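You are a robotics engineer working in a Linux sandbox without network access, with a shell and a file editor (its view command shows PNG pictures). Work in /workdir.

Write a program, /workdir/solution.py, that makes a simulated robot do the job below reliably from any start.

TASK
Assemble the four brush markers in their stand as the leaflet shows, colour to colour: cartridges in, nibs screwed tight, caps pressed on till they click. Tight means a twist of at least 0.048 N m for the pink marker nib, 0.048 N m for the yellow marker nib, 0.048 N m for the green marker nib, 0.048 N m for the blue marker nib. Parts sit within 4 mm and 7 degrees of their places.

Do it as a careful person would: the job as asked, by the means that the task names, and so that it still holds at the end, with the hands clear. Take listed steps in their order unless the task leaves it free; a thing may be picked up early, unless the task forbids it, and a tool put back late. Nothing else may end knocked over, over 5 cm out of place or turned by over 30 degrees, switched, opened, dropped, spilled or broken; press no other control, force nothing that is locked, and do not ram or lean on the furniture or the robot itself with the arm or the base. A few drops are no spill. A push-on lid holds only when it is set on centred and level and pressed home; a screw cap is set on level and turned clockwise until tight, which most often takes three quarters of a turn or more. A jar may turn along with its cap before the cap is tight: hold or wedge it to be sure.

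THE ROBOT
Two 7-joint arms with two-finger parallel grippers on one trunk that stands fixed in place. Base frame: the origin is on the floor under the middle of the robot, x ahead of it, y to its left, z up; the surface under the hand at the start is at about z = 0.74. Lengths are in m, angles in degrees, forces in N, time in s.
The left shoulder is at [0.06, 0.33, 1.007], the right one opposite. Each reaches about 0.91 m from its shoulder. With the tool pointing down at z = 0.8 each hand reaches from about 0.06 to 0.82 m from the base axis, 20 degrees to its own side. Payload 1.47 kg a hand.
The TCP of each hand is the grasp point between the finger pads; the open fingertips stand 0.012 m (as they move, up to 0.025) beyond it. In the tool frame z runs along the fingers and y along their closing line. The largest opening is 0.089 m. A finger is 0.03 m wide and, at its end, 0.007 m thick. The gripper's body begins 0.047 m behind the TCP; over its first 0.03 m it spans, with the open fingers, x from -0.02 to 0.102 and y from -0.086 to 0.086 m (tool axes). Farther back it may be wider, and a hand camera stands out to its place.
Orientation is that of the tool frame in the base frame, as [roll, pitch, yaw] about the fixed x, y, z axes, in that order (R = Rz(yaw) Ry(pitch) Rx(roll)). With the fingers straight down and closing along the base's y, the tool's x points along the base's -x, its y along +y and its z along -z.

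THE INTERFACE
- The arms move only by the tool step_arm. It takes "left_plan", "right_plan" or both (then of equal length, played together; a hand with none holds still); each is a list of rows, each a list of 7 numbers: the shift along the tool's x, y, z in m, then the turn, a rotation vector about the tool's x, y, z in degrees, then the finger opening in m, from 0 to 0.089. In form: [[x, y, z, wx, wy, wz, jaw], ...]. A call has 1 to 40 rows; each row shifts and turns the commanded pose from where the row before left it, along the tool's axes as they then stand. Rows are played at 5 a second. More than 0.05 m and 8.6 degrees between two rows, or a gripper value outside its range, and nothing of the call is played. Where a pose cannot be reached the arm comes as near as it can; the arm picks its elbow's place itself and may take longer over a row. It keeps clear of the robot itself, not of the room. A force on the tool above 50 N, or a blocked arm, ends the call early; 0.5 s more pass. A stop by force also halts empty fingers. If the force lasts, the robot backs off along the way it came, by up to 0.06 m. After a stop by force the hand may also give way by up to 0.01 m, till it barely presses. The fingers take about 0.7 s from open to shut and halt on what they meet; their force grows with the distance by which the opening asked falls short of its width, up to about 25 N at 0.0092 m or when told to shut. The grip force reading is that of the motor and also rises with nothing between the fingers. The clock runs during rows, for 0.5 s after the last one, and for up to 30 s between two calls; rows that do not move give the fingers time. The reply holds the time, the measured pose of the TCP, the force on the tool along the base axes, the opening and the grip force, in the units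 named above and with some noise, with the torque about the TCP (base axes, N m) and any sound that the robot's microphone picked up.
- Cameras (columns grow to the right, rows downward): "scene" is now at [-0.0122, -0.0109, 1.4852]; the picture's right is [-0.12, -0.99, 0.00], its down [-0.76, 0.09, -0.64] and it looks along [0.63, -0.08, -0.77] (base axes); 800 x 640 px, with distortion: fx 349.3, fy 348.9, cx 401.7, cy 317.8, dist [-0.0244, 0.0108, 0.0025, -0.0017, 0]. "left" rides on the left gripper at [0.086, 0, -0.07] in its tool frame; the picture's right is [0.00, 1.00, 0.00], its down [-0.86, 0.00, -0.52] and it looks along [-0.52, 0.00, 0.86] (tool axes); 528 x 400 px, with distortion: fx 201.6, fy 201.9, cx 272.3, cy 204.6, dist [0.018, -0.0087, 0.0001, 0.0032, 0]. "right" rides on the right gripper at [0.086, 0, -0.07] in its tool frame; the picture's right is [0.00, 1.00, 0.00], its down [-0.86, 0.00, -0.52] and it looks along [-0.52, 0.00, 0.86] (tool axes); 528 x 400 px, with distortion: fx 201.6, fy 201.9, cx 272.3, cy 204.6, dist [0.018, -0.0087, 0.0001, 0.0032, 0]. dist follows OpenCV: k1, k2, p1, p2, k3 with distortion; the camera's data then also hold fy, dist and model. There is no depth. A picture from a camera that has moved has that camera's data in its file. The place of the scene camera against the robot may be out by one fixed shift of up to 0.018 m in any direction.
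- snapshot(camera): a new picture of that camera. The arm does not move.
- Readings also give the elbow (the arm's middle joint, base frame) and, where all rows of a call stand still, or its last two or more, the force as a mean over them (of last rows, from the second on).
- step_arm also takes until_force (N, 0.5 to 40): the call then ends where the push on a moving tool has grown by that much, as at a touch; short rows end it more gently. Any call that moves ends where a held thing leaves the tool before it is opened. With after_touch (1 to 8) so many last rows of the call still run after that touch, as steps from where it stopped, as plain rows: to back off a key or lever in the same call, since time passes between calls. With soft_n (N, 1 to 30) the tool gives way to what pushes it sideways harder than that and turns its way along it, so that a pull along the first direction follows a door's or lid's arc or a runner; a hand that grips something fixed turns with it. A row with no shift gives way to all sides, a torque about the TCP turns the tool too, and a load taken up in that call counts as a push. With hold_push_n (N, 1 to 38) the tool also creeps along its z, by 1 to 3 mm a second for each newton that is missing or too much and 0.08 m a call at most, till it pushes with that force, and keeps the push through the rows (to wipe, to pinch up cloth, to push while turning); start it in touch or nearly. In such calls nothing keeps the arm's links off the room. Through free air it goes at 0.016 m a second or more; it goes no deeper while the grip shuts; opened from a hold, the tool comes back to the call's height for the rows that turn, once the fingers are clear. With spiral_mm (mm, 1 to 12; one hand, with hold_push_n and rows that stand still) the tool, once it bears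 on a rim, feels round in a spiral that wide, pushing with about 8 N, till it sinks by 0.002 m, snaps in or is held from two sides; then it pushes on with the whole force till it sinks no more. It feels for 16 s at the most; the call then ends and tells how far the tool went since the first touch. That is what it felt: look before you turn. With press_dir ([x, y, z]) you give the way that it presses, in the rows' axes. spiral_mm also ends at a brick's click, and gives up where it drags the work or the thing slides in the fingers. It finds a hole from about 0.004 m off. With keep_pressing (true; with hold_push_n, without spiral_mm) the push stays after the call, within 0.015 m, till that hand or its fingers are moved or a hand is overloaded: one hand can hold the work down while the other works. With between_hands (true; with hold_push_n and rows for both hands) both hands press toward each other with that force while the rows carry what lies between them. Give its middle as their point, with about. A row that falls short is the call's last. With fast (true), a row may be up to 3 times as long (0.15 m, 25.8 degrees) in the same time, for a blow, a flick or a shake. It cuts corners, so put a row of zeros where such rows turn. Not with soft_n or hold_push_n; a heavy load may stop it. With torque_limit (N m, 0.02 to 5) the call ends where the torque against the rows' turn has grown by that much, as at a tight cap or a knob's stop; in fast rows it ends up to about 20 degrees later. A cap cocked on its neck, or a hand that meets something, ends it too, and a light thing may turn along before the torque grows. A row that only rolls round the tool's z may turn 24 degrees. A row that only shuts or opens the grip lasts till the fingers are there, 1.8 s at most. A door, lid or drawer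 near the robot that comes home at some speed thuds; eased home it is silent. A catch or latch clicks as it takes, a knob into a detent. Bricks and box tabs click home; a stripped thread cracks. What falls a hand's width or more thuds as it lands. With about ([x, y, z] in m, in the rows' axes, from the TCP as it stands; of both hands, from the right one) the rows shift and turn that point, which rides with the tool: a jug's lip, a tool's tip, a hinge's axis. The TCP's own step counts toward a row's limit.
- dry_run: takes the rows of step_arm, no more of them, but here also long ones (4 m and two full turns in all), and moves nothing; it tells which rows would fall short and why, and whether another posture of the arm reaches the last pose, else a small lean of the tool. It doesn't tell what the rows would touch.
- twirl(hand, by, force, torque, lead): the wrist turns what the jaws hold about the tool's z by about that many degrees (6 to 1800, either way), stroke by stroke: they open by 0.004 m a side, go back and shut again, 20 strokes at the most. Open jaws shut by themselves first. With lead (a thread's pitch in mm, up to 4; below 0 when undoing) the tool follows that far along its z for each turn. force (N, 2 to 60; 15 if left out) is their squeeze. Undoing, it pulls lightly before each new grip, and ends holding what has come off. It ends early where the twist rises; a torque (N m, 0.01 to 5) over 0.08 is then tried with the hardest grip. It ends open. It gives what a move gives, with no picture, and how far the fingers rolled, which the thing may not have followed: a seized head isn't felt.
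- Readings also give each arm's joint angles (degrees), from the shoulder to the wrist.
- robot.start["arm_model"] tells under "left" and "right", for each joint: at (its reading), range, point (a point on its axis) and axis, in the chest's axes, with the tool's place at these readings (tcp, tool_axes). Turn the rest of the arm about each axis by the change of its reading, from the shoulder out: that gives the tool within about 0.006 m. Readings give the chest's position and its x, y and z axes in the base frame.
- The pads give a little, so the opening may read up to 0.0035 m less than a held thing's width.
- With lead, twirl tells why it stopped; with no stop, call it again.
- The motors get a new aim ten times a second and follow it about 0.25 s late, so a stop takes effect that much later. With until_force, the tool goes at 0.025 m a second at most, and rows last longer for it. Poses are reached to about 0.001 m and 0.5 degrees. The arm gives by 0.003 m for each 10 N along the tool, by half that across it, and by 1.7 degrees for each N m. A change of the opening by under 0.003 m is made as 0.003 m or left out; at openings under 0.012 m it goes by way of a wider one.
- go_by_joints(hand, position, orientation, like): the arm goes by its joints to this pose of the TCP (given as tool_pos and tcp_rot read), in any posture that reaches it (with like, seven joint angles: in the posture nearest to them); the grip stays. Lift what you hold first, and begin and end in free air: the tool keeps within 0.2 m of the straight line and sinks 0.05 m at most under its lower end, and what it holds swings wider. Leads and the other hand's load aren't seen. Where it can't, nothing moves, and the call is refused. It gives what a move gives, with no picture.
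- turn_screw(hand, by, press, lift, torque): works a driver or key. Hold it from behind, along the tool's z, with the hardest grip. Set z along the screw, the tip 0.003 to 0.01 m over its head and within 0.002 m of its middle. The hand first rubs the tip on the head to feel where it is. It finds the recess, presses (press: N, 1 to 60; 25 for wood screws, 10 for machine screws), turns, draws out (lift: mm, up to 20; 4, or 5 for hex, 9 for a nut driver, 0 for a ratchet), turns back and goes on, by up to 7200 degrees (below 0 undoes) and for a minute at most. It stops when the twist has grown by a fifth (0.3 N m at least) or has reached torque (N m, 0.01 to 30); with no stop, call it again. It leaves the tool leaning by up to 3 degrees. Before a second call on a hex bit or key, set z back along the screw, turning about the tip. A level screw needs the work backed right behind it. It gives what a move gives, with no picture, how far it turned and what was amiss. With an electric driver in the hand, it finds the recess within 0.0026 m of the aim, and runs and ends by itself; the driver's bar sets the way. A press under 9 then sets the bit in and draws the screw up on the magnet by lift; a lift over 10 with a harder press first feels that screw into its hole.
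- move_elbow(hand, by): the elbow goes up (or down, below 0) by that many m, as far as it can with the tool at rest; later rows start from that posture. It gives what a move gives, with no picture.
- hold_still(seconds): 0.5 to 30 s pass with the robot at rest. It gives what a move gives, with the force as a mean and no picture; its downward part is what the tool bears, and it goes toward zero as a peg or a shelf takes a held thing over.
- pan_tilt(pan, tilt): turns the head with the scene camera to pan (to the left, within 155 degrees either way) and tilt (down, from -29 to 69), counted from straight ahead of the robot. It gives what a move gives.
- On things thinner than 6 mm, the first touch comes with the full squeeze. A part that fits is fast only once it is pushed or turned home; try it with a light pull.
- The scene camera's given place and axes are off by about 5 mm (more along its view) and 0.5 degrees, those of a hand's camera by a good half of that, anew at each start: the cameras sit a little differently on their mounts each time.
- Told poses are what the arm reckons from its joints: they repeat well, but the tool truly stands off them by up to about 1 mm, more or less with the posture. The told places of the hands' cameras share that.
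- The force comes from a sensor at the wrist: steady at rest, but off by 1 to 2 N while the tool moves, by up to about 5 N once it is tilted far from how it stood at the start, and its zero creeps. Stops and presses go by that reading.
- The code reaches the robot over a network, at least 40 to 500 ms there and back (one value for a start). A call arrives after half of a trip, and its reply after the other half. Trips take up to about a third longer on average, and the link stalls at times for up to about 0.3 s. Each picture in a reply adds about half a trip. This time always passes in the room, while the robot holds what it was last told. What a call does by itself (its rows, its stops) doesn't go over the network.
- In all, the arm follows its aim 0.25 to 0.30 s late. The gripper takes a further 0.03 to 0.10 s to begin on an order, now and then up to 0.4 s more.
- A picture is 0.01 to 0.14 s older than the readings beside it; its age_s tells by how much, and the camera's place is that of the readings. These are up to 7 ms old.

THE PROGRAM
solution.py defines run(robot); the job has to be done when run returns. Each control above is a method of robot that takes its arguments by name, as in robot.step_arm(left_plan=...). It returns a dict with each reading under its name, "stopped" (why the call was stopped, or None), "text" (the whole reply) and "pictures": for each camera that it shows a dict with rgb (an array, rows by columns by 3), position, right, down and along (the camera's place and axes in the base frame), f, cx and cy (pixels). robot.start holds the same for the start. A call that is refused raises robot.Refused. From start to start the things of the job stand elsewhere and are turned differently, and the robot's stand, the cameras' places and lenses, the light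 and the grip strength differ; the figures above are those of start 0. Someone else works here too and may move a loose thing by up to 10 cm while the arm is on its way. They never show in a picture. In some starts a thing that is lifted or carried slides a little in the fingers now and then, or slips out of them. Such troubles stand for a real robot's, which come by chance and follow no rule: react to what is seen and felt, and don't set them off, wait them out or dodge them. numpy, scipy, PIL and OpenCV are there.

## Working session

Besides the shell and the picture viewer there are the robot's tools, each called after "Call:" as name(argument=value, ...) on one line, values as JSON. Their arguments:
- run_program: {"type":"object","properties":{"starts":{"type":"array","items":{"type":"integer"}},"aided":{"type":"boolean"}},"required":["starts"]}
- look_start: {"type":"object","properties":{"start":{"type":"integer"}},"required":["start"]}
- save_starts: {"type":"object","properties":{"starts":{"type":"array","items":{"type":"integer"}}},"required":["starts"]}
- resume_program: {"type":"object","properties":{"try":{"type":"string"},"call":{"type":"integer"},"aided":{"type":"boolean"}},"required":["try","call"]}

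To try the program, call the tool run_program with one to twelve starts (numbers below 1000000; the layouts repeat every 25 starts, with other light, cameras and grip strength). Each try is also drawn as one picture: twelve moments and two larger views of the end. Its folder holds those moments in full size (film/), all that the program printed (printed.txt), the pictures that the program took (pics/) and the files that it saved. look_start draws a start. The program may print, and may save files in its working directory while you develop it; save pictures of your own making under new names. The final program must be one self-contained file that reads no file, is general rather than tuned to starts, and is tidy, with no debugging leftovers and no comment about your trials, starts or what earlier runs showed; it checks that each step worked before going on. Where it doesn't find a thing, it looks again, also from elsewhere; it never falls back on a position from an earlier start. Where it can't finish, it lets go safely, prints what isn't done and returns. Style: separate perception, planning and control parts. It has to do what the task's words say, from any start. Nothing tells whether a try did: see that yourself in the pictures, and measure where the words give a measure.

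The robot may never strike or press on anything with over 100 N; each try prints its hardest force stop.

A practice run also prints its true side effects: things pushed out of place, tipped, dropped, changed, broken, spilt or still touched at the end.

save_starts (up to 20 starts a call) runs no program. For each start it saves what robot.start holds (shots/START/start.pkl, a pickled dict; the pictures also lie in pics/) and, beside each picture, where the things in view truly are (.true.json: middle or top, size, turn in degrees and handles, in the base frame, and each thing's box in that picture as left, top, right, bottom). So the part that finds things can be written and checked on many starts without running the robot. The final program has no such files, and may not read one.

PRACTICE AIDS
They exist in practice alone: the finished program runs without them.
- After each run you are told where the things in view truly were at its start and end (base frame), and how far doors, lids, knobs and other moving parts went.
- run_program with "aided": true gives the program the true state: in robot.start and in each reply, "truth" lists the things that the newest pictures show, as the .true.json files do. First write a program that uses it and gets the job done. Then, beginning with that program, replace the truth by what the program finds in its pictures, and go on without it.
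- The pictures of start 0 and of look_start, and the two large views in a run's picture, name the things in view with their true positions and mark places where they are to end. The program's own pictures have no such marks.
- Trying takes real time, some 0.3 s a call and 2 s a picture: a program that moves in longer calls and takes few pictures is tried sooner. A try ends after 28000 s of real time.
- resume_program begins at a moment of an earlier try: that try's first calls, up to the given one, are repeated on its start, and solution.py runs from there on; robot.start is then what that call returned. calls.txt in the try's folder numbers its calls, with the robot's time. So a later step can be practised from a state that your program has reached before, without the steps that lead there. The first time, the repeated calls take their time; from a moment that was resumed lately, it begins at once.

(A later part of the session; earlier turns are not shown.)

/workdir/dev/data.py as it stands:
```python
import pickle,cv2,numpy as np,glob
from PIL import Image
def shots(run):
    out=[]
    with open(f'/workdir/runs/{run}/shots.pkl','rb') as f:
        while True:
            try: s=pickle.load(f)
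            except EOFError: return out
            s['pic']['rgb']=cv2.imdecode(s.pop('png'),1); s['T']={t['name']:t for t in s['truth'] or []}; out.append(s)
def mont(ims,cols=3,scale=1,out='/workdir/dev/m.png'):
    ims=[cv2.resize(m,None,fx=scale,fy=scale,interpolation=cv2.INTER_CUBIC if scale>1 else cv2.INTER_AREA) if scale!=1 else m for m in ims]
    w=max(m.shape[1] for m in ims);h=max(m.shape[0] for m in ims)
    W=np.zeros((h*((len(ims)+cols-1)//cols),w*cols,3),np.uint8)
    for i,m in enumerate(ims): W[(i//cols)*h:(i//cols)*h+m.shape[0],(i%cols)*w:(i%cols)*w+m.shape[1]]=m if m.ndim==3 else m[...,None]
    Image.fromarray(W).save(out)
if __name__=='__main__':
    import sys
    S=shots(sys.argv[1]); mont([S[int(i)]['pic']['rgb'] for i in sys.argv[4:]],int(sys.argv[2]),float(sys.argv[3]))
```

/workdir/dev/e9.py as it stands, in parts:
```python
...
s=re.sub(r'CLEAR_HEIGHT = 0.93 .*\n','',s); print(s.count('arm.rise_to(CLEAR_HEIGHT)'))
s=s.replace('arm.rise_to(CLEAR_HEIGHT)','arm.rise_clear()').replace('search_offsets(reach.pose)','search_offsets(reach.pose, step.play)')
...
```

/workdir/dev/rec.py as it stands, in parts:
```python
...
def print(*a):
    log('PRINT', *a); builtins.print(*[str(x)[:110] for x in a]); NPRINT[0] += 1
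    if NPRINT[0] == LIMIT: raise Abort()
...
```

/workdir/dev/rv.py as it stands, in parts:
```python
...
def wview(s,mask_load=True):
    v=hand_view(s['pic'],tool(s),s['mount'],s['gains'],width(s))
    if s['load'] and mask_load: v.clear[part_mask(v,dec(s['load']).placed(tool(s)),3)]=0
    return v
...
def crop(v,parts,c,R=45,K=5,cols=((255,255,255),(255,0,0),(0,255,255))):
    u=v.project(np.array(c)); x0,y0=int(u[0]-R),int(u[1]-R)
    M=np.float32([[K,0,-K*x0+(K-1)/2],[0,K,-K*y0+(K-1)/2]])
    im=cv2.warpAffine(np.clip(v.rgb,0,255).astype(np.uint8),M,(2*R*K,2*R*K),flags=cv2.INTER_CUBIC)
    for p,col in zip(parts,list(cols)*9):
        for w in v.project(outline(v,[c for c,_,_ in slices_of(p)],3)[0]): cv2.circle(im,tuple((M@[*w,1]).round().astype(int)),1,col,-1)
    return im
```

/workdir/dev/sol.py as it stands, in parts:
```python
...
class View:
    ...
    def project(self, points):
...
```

View /workdir/dev/m.png

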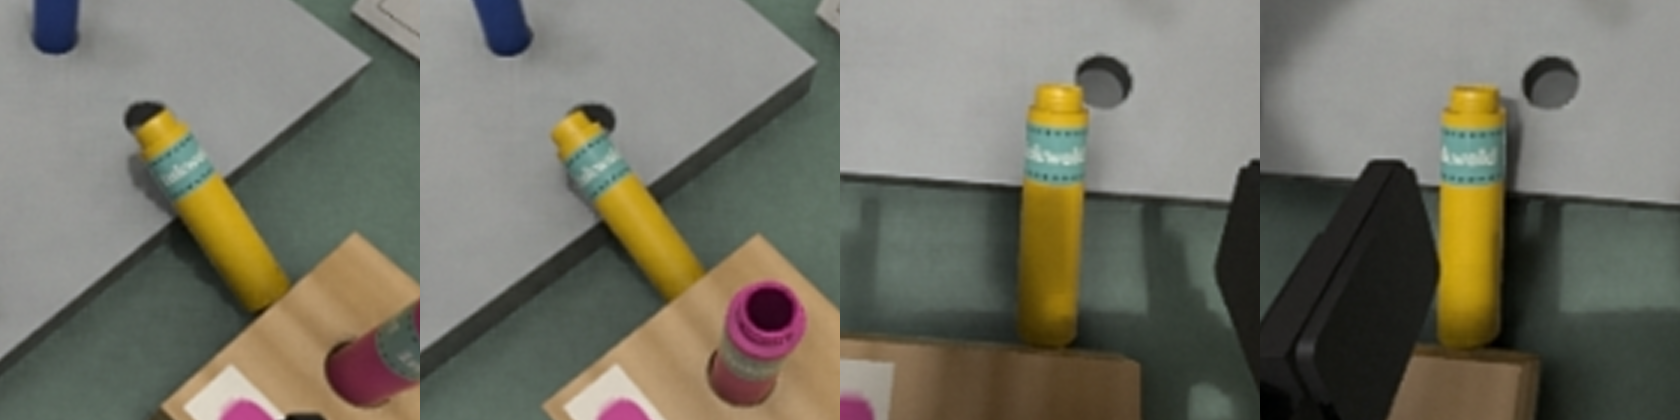

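```bash
cd /workdir; f() { grep -v "^  #\|   shot\|steps_seen\|measure_stand" runs/032_start$1/log.txt | grep -B$3 -m$4 "$2" | cut -c1-175; echo; }; f 334 "no longer where" 5 2; f 313 "met something beside" 4 4; f 320 "does not go in" 6 1; f 332 "met something above" 4 1
```

```text
> look_for  barrel yellow [526.9 243.3 795. ]  0
= note_parts [<yellow barrel [540.2 218.2 770. ] tilt 89.7 az 77 err [-0.8  2.2  4. ]>, <green cartridge [442.7 266.  774.8] tilt 0.0 az -159 err [-0.3  1.  -0.2]>, <blue barr
= fetching <reach cost 1.3 tilt 8 xaz 77 jaw 34 q [  6  21   4 123  11  38  79] th 82 contact 28 foot [-48.   0.  26.]> 0.5s
> pick  left <yellow barrel [540.2 218.2 770. ] tilt 89.7 az 77 err [-0.8  2.2  4. ]>
= measure_again None 0.0s
PRINT Setback at 'barrel in the stand', yellow: the yellow barrel is no longer where it was.
--
> look_for  barrel yellow [526.8 243.1 795. ]  0
= note_parts [<yellow barrel [540.7 218.3 769.9] tilt 89.8 az 78 err [-0.3  2.3  3.9]>, <green cartridge [442.7 265.  774.8] tilt 0.0 az -165 err [-0.3  0.  -0.2]>] 2.8s
= fetching <reach cost 1.7 tilt 8 xaz 78 jaw 34 q [-21  24  30 122  -6  38  89] th 82 contact 25 foot [-63.   0.  28.]> 0.9s
> pick  left <yellow barrel [540.7 218.3 769.9] tilt 89.8 az 78 err [-0.3  2.3  3.9]>
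= measure_again None 0.0s
PRINT Setback at 'barrel in the stand', yellow: the yellow barrel is no longer where it was.

= note_parts [<pink nib [427.7 193.9 750. ] tilt 89.5 az -47 err [ 0.7 -1.1  0. ]>] 0.6s
= fetching <reach cost 3.0 tilt 7 xaz -47 jaw 34 q [ 41  11 -20 140   1  36 -26] th 82 contact 20 foot [-20.   0.  22.]> 1.6s
> pick  left <pink nib [427.7 193.9 750. ] tilt 89.5 az -47 err [ 0.7 -1.1  0. ]>
= measure_again <pink nib [427.  195.3 750. ] tilt 89.5 az -47 err [0.  0.3 0. ]> 0.0s
PRINT Setback at 'nib set on', pink: the fingers met something beside the pink nib.
--
= note_parts [<pink nib [427.9 194.4 750. ] tilt 89.5 az -47 err [ 0.9 -0.6  0. ]>] 0.8s
= fetching <reach cost 3.7 tilt 16 xaz -47 jaw 34 q [ 73  24 -49 132  16  48 -36] th 74 contact 17 foot [-23.   0.  26.]> 1.3s
> pick  left <pink nib [427.9 194.4 750. ] tilt 89.5 az -47 err [ 0.9 -0.6  0. ]>
= measure_again <pink nib [426.9 195.1 750. ] tilt 89.5 az -47 err [-0.1  0.1 -0. ]> 0.0s
PRINT Setback at 'nib set on', pink: the fingers met something beside the pink nib.
--
= note_parts [<pink nib [427.8 193.7 749.8] tilt 89.9 az -47 err [ 0.8 -1.3 -0.2]>] 0.6s
= fetching <reach cost 2.9 tilt 8 xaz -47 jaw 34 q [ 21  10   0 141  -6  36 -22] th 82 contact 26 foot [-12.   0.  21.]> 0.6s
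> pick  left <pink nib [427.8 193.7 749.8] tilt 89.9 az -47 err [ 0.8 -1.3 -0.2]>
= measure_again <pink nib [427.3 195.4 749.8] tilt 89.9 az -47 err [ 0.3  0.4 -0.2]> 0.0s
PRINT Setback at 'nib set on', pink: the fingers met something beside the pink nib.
--
= note_parts [<pink nib [427.  194.3 750.2] tilt 89.2 az -47 err [ 0.  -0.7  0.2]>] 0.7s
= fetching <reach cost 5.0 tilt 7 xaz -47 jaw 34 q [ 41  11 -19 141   1  35 -27] th 82 contact 20 foot [-20.   0.  22.]> 2.3s
> pick  left <pink nib [427.  194.3 750.2] tilt 89.2 az -47 err [ 0.  -0.7  0.2]>
= measure_again <pink nib [427.1 195.  750.2] tilt 89.2 az -47 err [0.1 0.  0.2]> 0.0s
PRINT Setback at 'nib set on', pink: the fingers met something beside the pink nib.

= fetching <reach cost 2.7 tilt 8 xaz -111 jaw 34 q [ 44  58 -17  63   8  62 -80] th 82 contact 28 foot [-20.   0.  22.]> 2.0s
> pick  left <yellow cap [634.3 -29.2 749.9] tilt 90.0 az -111 err [ 3.3  0.8 -0.1]>
= measure_again <yellow cap [629.9 -30.8 749.9] tilt 90.0 az -111 err [-1.1 -0.8 -0.1]> 0.0s
> take_aim  left cap set on
= load err(tool) [-0.2  0.4 -0.3] tilt 0 true 179
= measure_aim [548.6  -0.3 861.9] 0.0s
PRINT Looking again, as the yellow cap does not go in.

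> look_for  cartridge green [549.6  21.3 752.5] False 0
= note_parts [<green cartridge [557.5  21.6 745.3] tilt 89.9 az 29 err [0.5 0.6 0.3]>] 0.3s
= fetching <reach cost 3.3 tilt 2 xaz 29 jaw 24 q [ 52  51 -24  79  23  57  -6] th 88 contact 16 foot [-60.   0.  23.]> 0.3s
> pick  right <green cartridge [557.5  21.6 745.3] tilt 89.9 az 29 err [0.5 0.6 0.3]>
PRINT Setback at 'cartridge in', green: the fingers met something above the green cartridge.
```

```bash
cd /workdir; grep -B6 -m2 "met something beside" runs/032_start313/log.txt | cut -c1-175; grep -B5 -m1 "met something above" runs/032_start332/log.txt | cut -c1-175;  grep -B8 -m1 "go_by_joints was refused" runs/032_start322/log.txt | cut -c1-150; grep -B5 -m1 "not in sight" runs/032_start321/log.txt | cut -c1-150; cd dev; cat > dd3.py <<'E'
from rv import *
ims=[]
def pick(run,n,near,tag,k=0,R=60):
    S=shots(run); idx=[i for i,s in enumerate(S) if n in s['T'] and np.linalg.norm(np.array(s['T'][n]['centre'][:2])-near)<.01 and s['tag']==tag and np.linalg.norm(wview(s).project(np.array(s['T'][n]['centre']))-[264,200])<170]
    print(run,idx[:8]); i=idx[k]; ims.append(crop(wview(S[i]),[],np.array(S[i]['T'][n]['centre']),R,360//(2*R)))
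pick('032_start313','pink marker nib',[.427,.195],'pick',0,90)
pick('032_start332','green ink cartridge',[.557,.021],'look_for',0,90)
pick('032_start320','yellow marker cap',[.631,-.03],'look_for',0,30)
pick('032_start320','yellow marker cap',[.631,-.03],'look_for',1,30)
pick('032_start320','yellow marker cap',[.631,-.03],'pick',0,45)
mont(ims,5)
E
python3 dd3.py
```

```text
  #654  962.6 st l n2 [422.8 199.2 790.6] q [ 43   8 -22 140  -1  39 -26] F [-0.3, 0.3, 0.1] T [-0.05, -0.05, 0.01] w 0.0337   
   shot 82 left pick
= measure_again <pink nib [427.  195.3 750. ] tilt 89.5 az -47 err [0.  0.3 0. ]> 0.0s
  #656  964.1 st l n2f [421.6 200.6 783.8] q [ 43   9 -22 141   0  38 -26] F [-0.4, 0.0, 0.1] T [-0.01, -0.07, 0.0] w 0.0337   
  #657  965.2 st l n2f [422.7 200.5 782.9] q [ 43   9 -22 140   0  38 -26] F [-0.5, 0.2, 1.0] T [-0.04, -0.03, 0.01] w 0.0337  stopped in row 2 (left hand): TOUCH;e row's l 
  #658  966.6 st l n4f [422.3 200.4 782.9] q [ 43   9 -22 140   0  38 -26] F [-1.0, 0.6, 1.5] T [-0.02, -0.05, 0.03] w 0.0337  stopped in row 3 (left hand): TOUCH;e row's l 
PRINT Setback at 'nib set on', pink: the fingers met something beside the pink nib.
--
  #835 1224.4 st l n2 [427.4 194.9 789.5] q [ 72  20 -50 132  11  50 -33] F [0.7, -0.4, 0.5] T [0.05, 0.08, 0.03] w 0.0332   
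   shot 103 left pick
= measure_again <pink nib [426.9 195.1 750. ] tilt 89.5 az -47 err [-0.1  0.1 -0. ]> 0.0s
  #837 1225.9 st l n2f [427.1 194.6 783.6] q [ 72  21 -49 132  12  49 -33] F [0.4, -0.3, -0.2] T [0.05, 0.05, 0.02] w 0.0332   
  #838 1227.3 st l n2f [426.6 195.6 780. ] q [ 71  21 -48 132  12  49 -34] F [0.5, -1.1, 0.6] T [0.14, 0.08, 0.01] w 0.0332  stopped in row 2 (left hand): TOUCH;e row's l 
  #839 1228.5 st l n2f [426.6 195.7 780.1] q [ 71  21 -48 132  12  49 -34] F [0.1, -0.9, 0.9] T [0.13, 0.03, 0.01] w 0.0332  stopped in row 2 (left hand): TOUCH;e row's l 
PRINT Setback at 'nib set on', pink: the fingers met something beside the pink nib.
  #440  594.2 st r n1 [512.5 -54.7 835.8] q [ 63  16 -30 131  26  18 -24] F [0.1, -0.3, 0.2] T [0.02, 0.02, 0.02] w 0.0243   
  #441  595.7 go r n0 [508.3 -34.6 970.5] q [ 66   7 -35 112   7  53  -5] F [-0.4, -0.1, 0.2] T [0.0, -0.06, -0.02] w 0.0243 dq 0  
  #442  598.0 go r n0 [583.6  35.3 837.6] q [ 51  44 -23  77  18  64  -4] F [-0.4, -0.6, 0.0] T [0.07, -0.05, -0.01] w 0.0243 dq 3  
  #443  601.1 st r n12f [582.5  37.5 787.1] q [ 51  49 -23  79  20  58  -5] F [-0.5, 0.7, -0.2] T [0.05, -0.11, -0.01] w 0.024  stopped in row 12 (right hand): TOUCH;e row's 
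  #444  602.5 st r n4f [583.4  37.4 784.7] q [ 51  49 -23  79  20  58  -5] F [-0.7, 0.9, -0.3] T [0.09, -0.04, -0.02] w 0.024  stopped in row 4 (right hand): TOUCH;e row's  
PRINT Setback at 'cartridge in', green: the fingers met something above the green cartridge.
  #186  263.4 st l n9f [607.8 326.1 810.3] q [ 123  -47 -117  109  -42   51  -51] F [0.4, 0.0, 0.1] T [0.03, 0.06, 0.02] w 0.0336   
  #187  264.6 st l n2f [607.9 327.5 802.9] q [ 123  -48 -118  109  -43   50  -51] F [0.1, -0.1, 0.2] T [0.05, 0.0, 0.02] w 0.0336   
  #188  265.8 st l n2 [607.8 327.4 803.1] q [ 123  -48 -118  110  -43   50  -51] F [0.2, 0.0, 0.3] T [0.02, 0.03, 0.01] w 0.0336   
  #189  267.2 st l n1 [607.8 327.4 803. ] q [ 123  -48 -118  110  -43   50  -51] F [0.1, -0.2, 0.3] T [0.05, 0.01, 0.02] w 0.0192   
  #190  268.3 st l n2 [607.8 327.4 803. ] q [ 123  -48 -118  110  -43   50  -51] F [0.0, 0.0, 0.2] T [0.03, 0.0, 0.01] w 0.0192   
  #191  269.7 st l n3 [607.4 327.7 823.7] q [ 121  -46 -115  109  -41   52  -52] F [0.2, 0.0, 0.0] T [0.02, 0.02, 0.01] w 0.0192   
  #192  271.3 st l n4 [607.4 327.6 902.5] q [ 117  -41 -107  106  -34   61  -55] F [0.2, 0.0, 0.1] T [0.02, 0.02, 0.01] w 0.0192   
> take_aim  left barrel in the stand
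   REFUSED go_by_joints go_by_joints was refused: it found no way there; nothing moved
   shot 121 scene survey
  #1214 1829.6 pa r n0 [ 330.4 -519.2 1029.4] q [ 107   43 -153  141   25   71  -38] F [0.4, 0.2, 0.0] T [-0.01, 0.06, -0.02] w 0.01   
   shot 122 scene survey
  #1216 1832.0 pa r n0 [ 330.4 -519.2 1029.4] q [ 107   43 -153  141   25   71  -38] F [0.3, 0.1, -0.2] T [0.0, 0.04, -0.01] w 0.01   
   shot 123 scene survey
PRINT Setback at 'cap set on', yellow: the stand is not in sight.
032_start313 [82, 103, 109, 115, 121]
032_start332 [60, 61, 70, 71]
032_start320 [138, 139]
032_start320 [138, 139]
032_start320 [140]
```

View /workdir/dev/m.png

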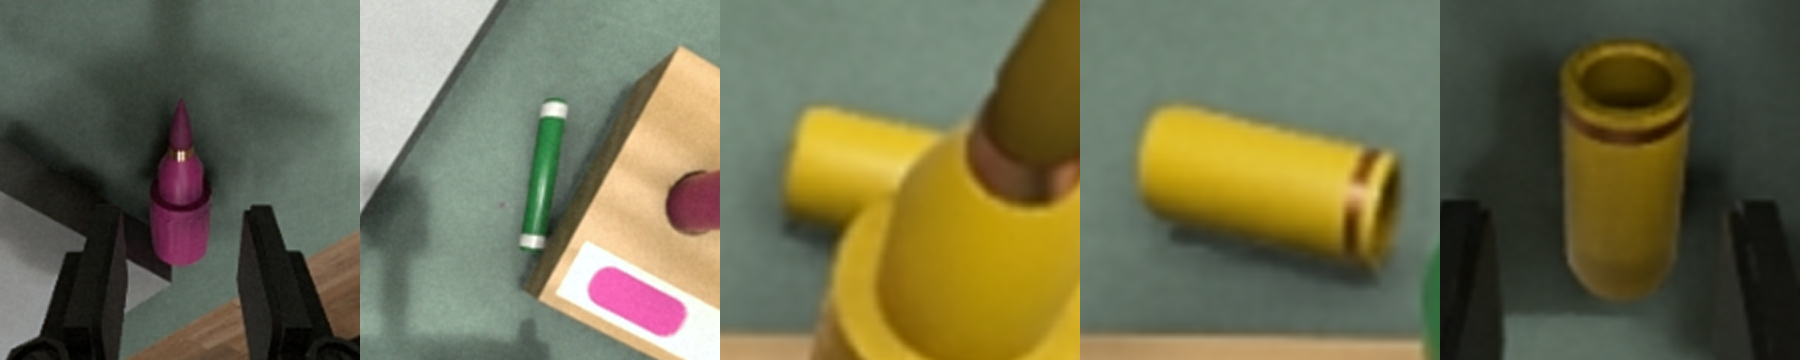

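```bash
cd /workdir; ls; ls dev runs | head -120; wc -l src/*
```

```text
dev
pics
runs
shots
solution.py
src
start0
dev:
ba.py
base.py
build.py
c1.py
c2.py
cam.py
caps.pkl
data.py
dd.py
dd2.py
dd3.py
dq.py
e1.py
e10.py
e2.py
e3.py
e4.py
e5.py
e6.py
e7.py
e8.py
e9.py
fing.py
goes.py
goes2.py
good_022.py
good_023.py
good_024.py
inject.py
kin.py
ld.py
list.py
loads.py
m.png
m2.png
mkresume.py
mont.py
moved.py
o1.py
o2.py
o3.py
o4.py
o5.py
pl.py
r1.txt
r2.txt
rec.py
resume.py
rv.py
sol.py
sol_old.py
src_024
src_025
src_031
st.py
st0.py
sub.py
survey.py
t.py
t2.py
t_cap.py
t_drop.py
t_empty.py
t_leaf.py
t_leaf2.py
t_reg.py
t_ring.py
t_route.py
t_top.py
t_top2.py
tp.py
ts.py
v1.py
v2.py
v3.py
vis.py

runs:
003_start0
004_start0
005_start0
006_start0
007_start0
008_start0
009_start0
010_start0
011_start0
012_start1
012_start17
012_start6
013_start10
013_start11
013_start12
013_start15
013_start20
013_start21
013_start4
013_start8
014_start0
014_start2
015_start0
015_start2
016_start3
016_start5
016_start7
016_start9
017_start13
017_start14
017_start16
017_start18
017_start19
017_start22
018_start0
019_start14
020_start14
021_start14
022_start1
022_start12
022_start14
   427 src/10_model.py
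   766 src/20_perception.py
   508 src/30_planning.py
   205 src/40_control.py
   472 src/50_job.py
  2378 total
```

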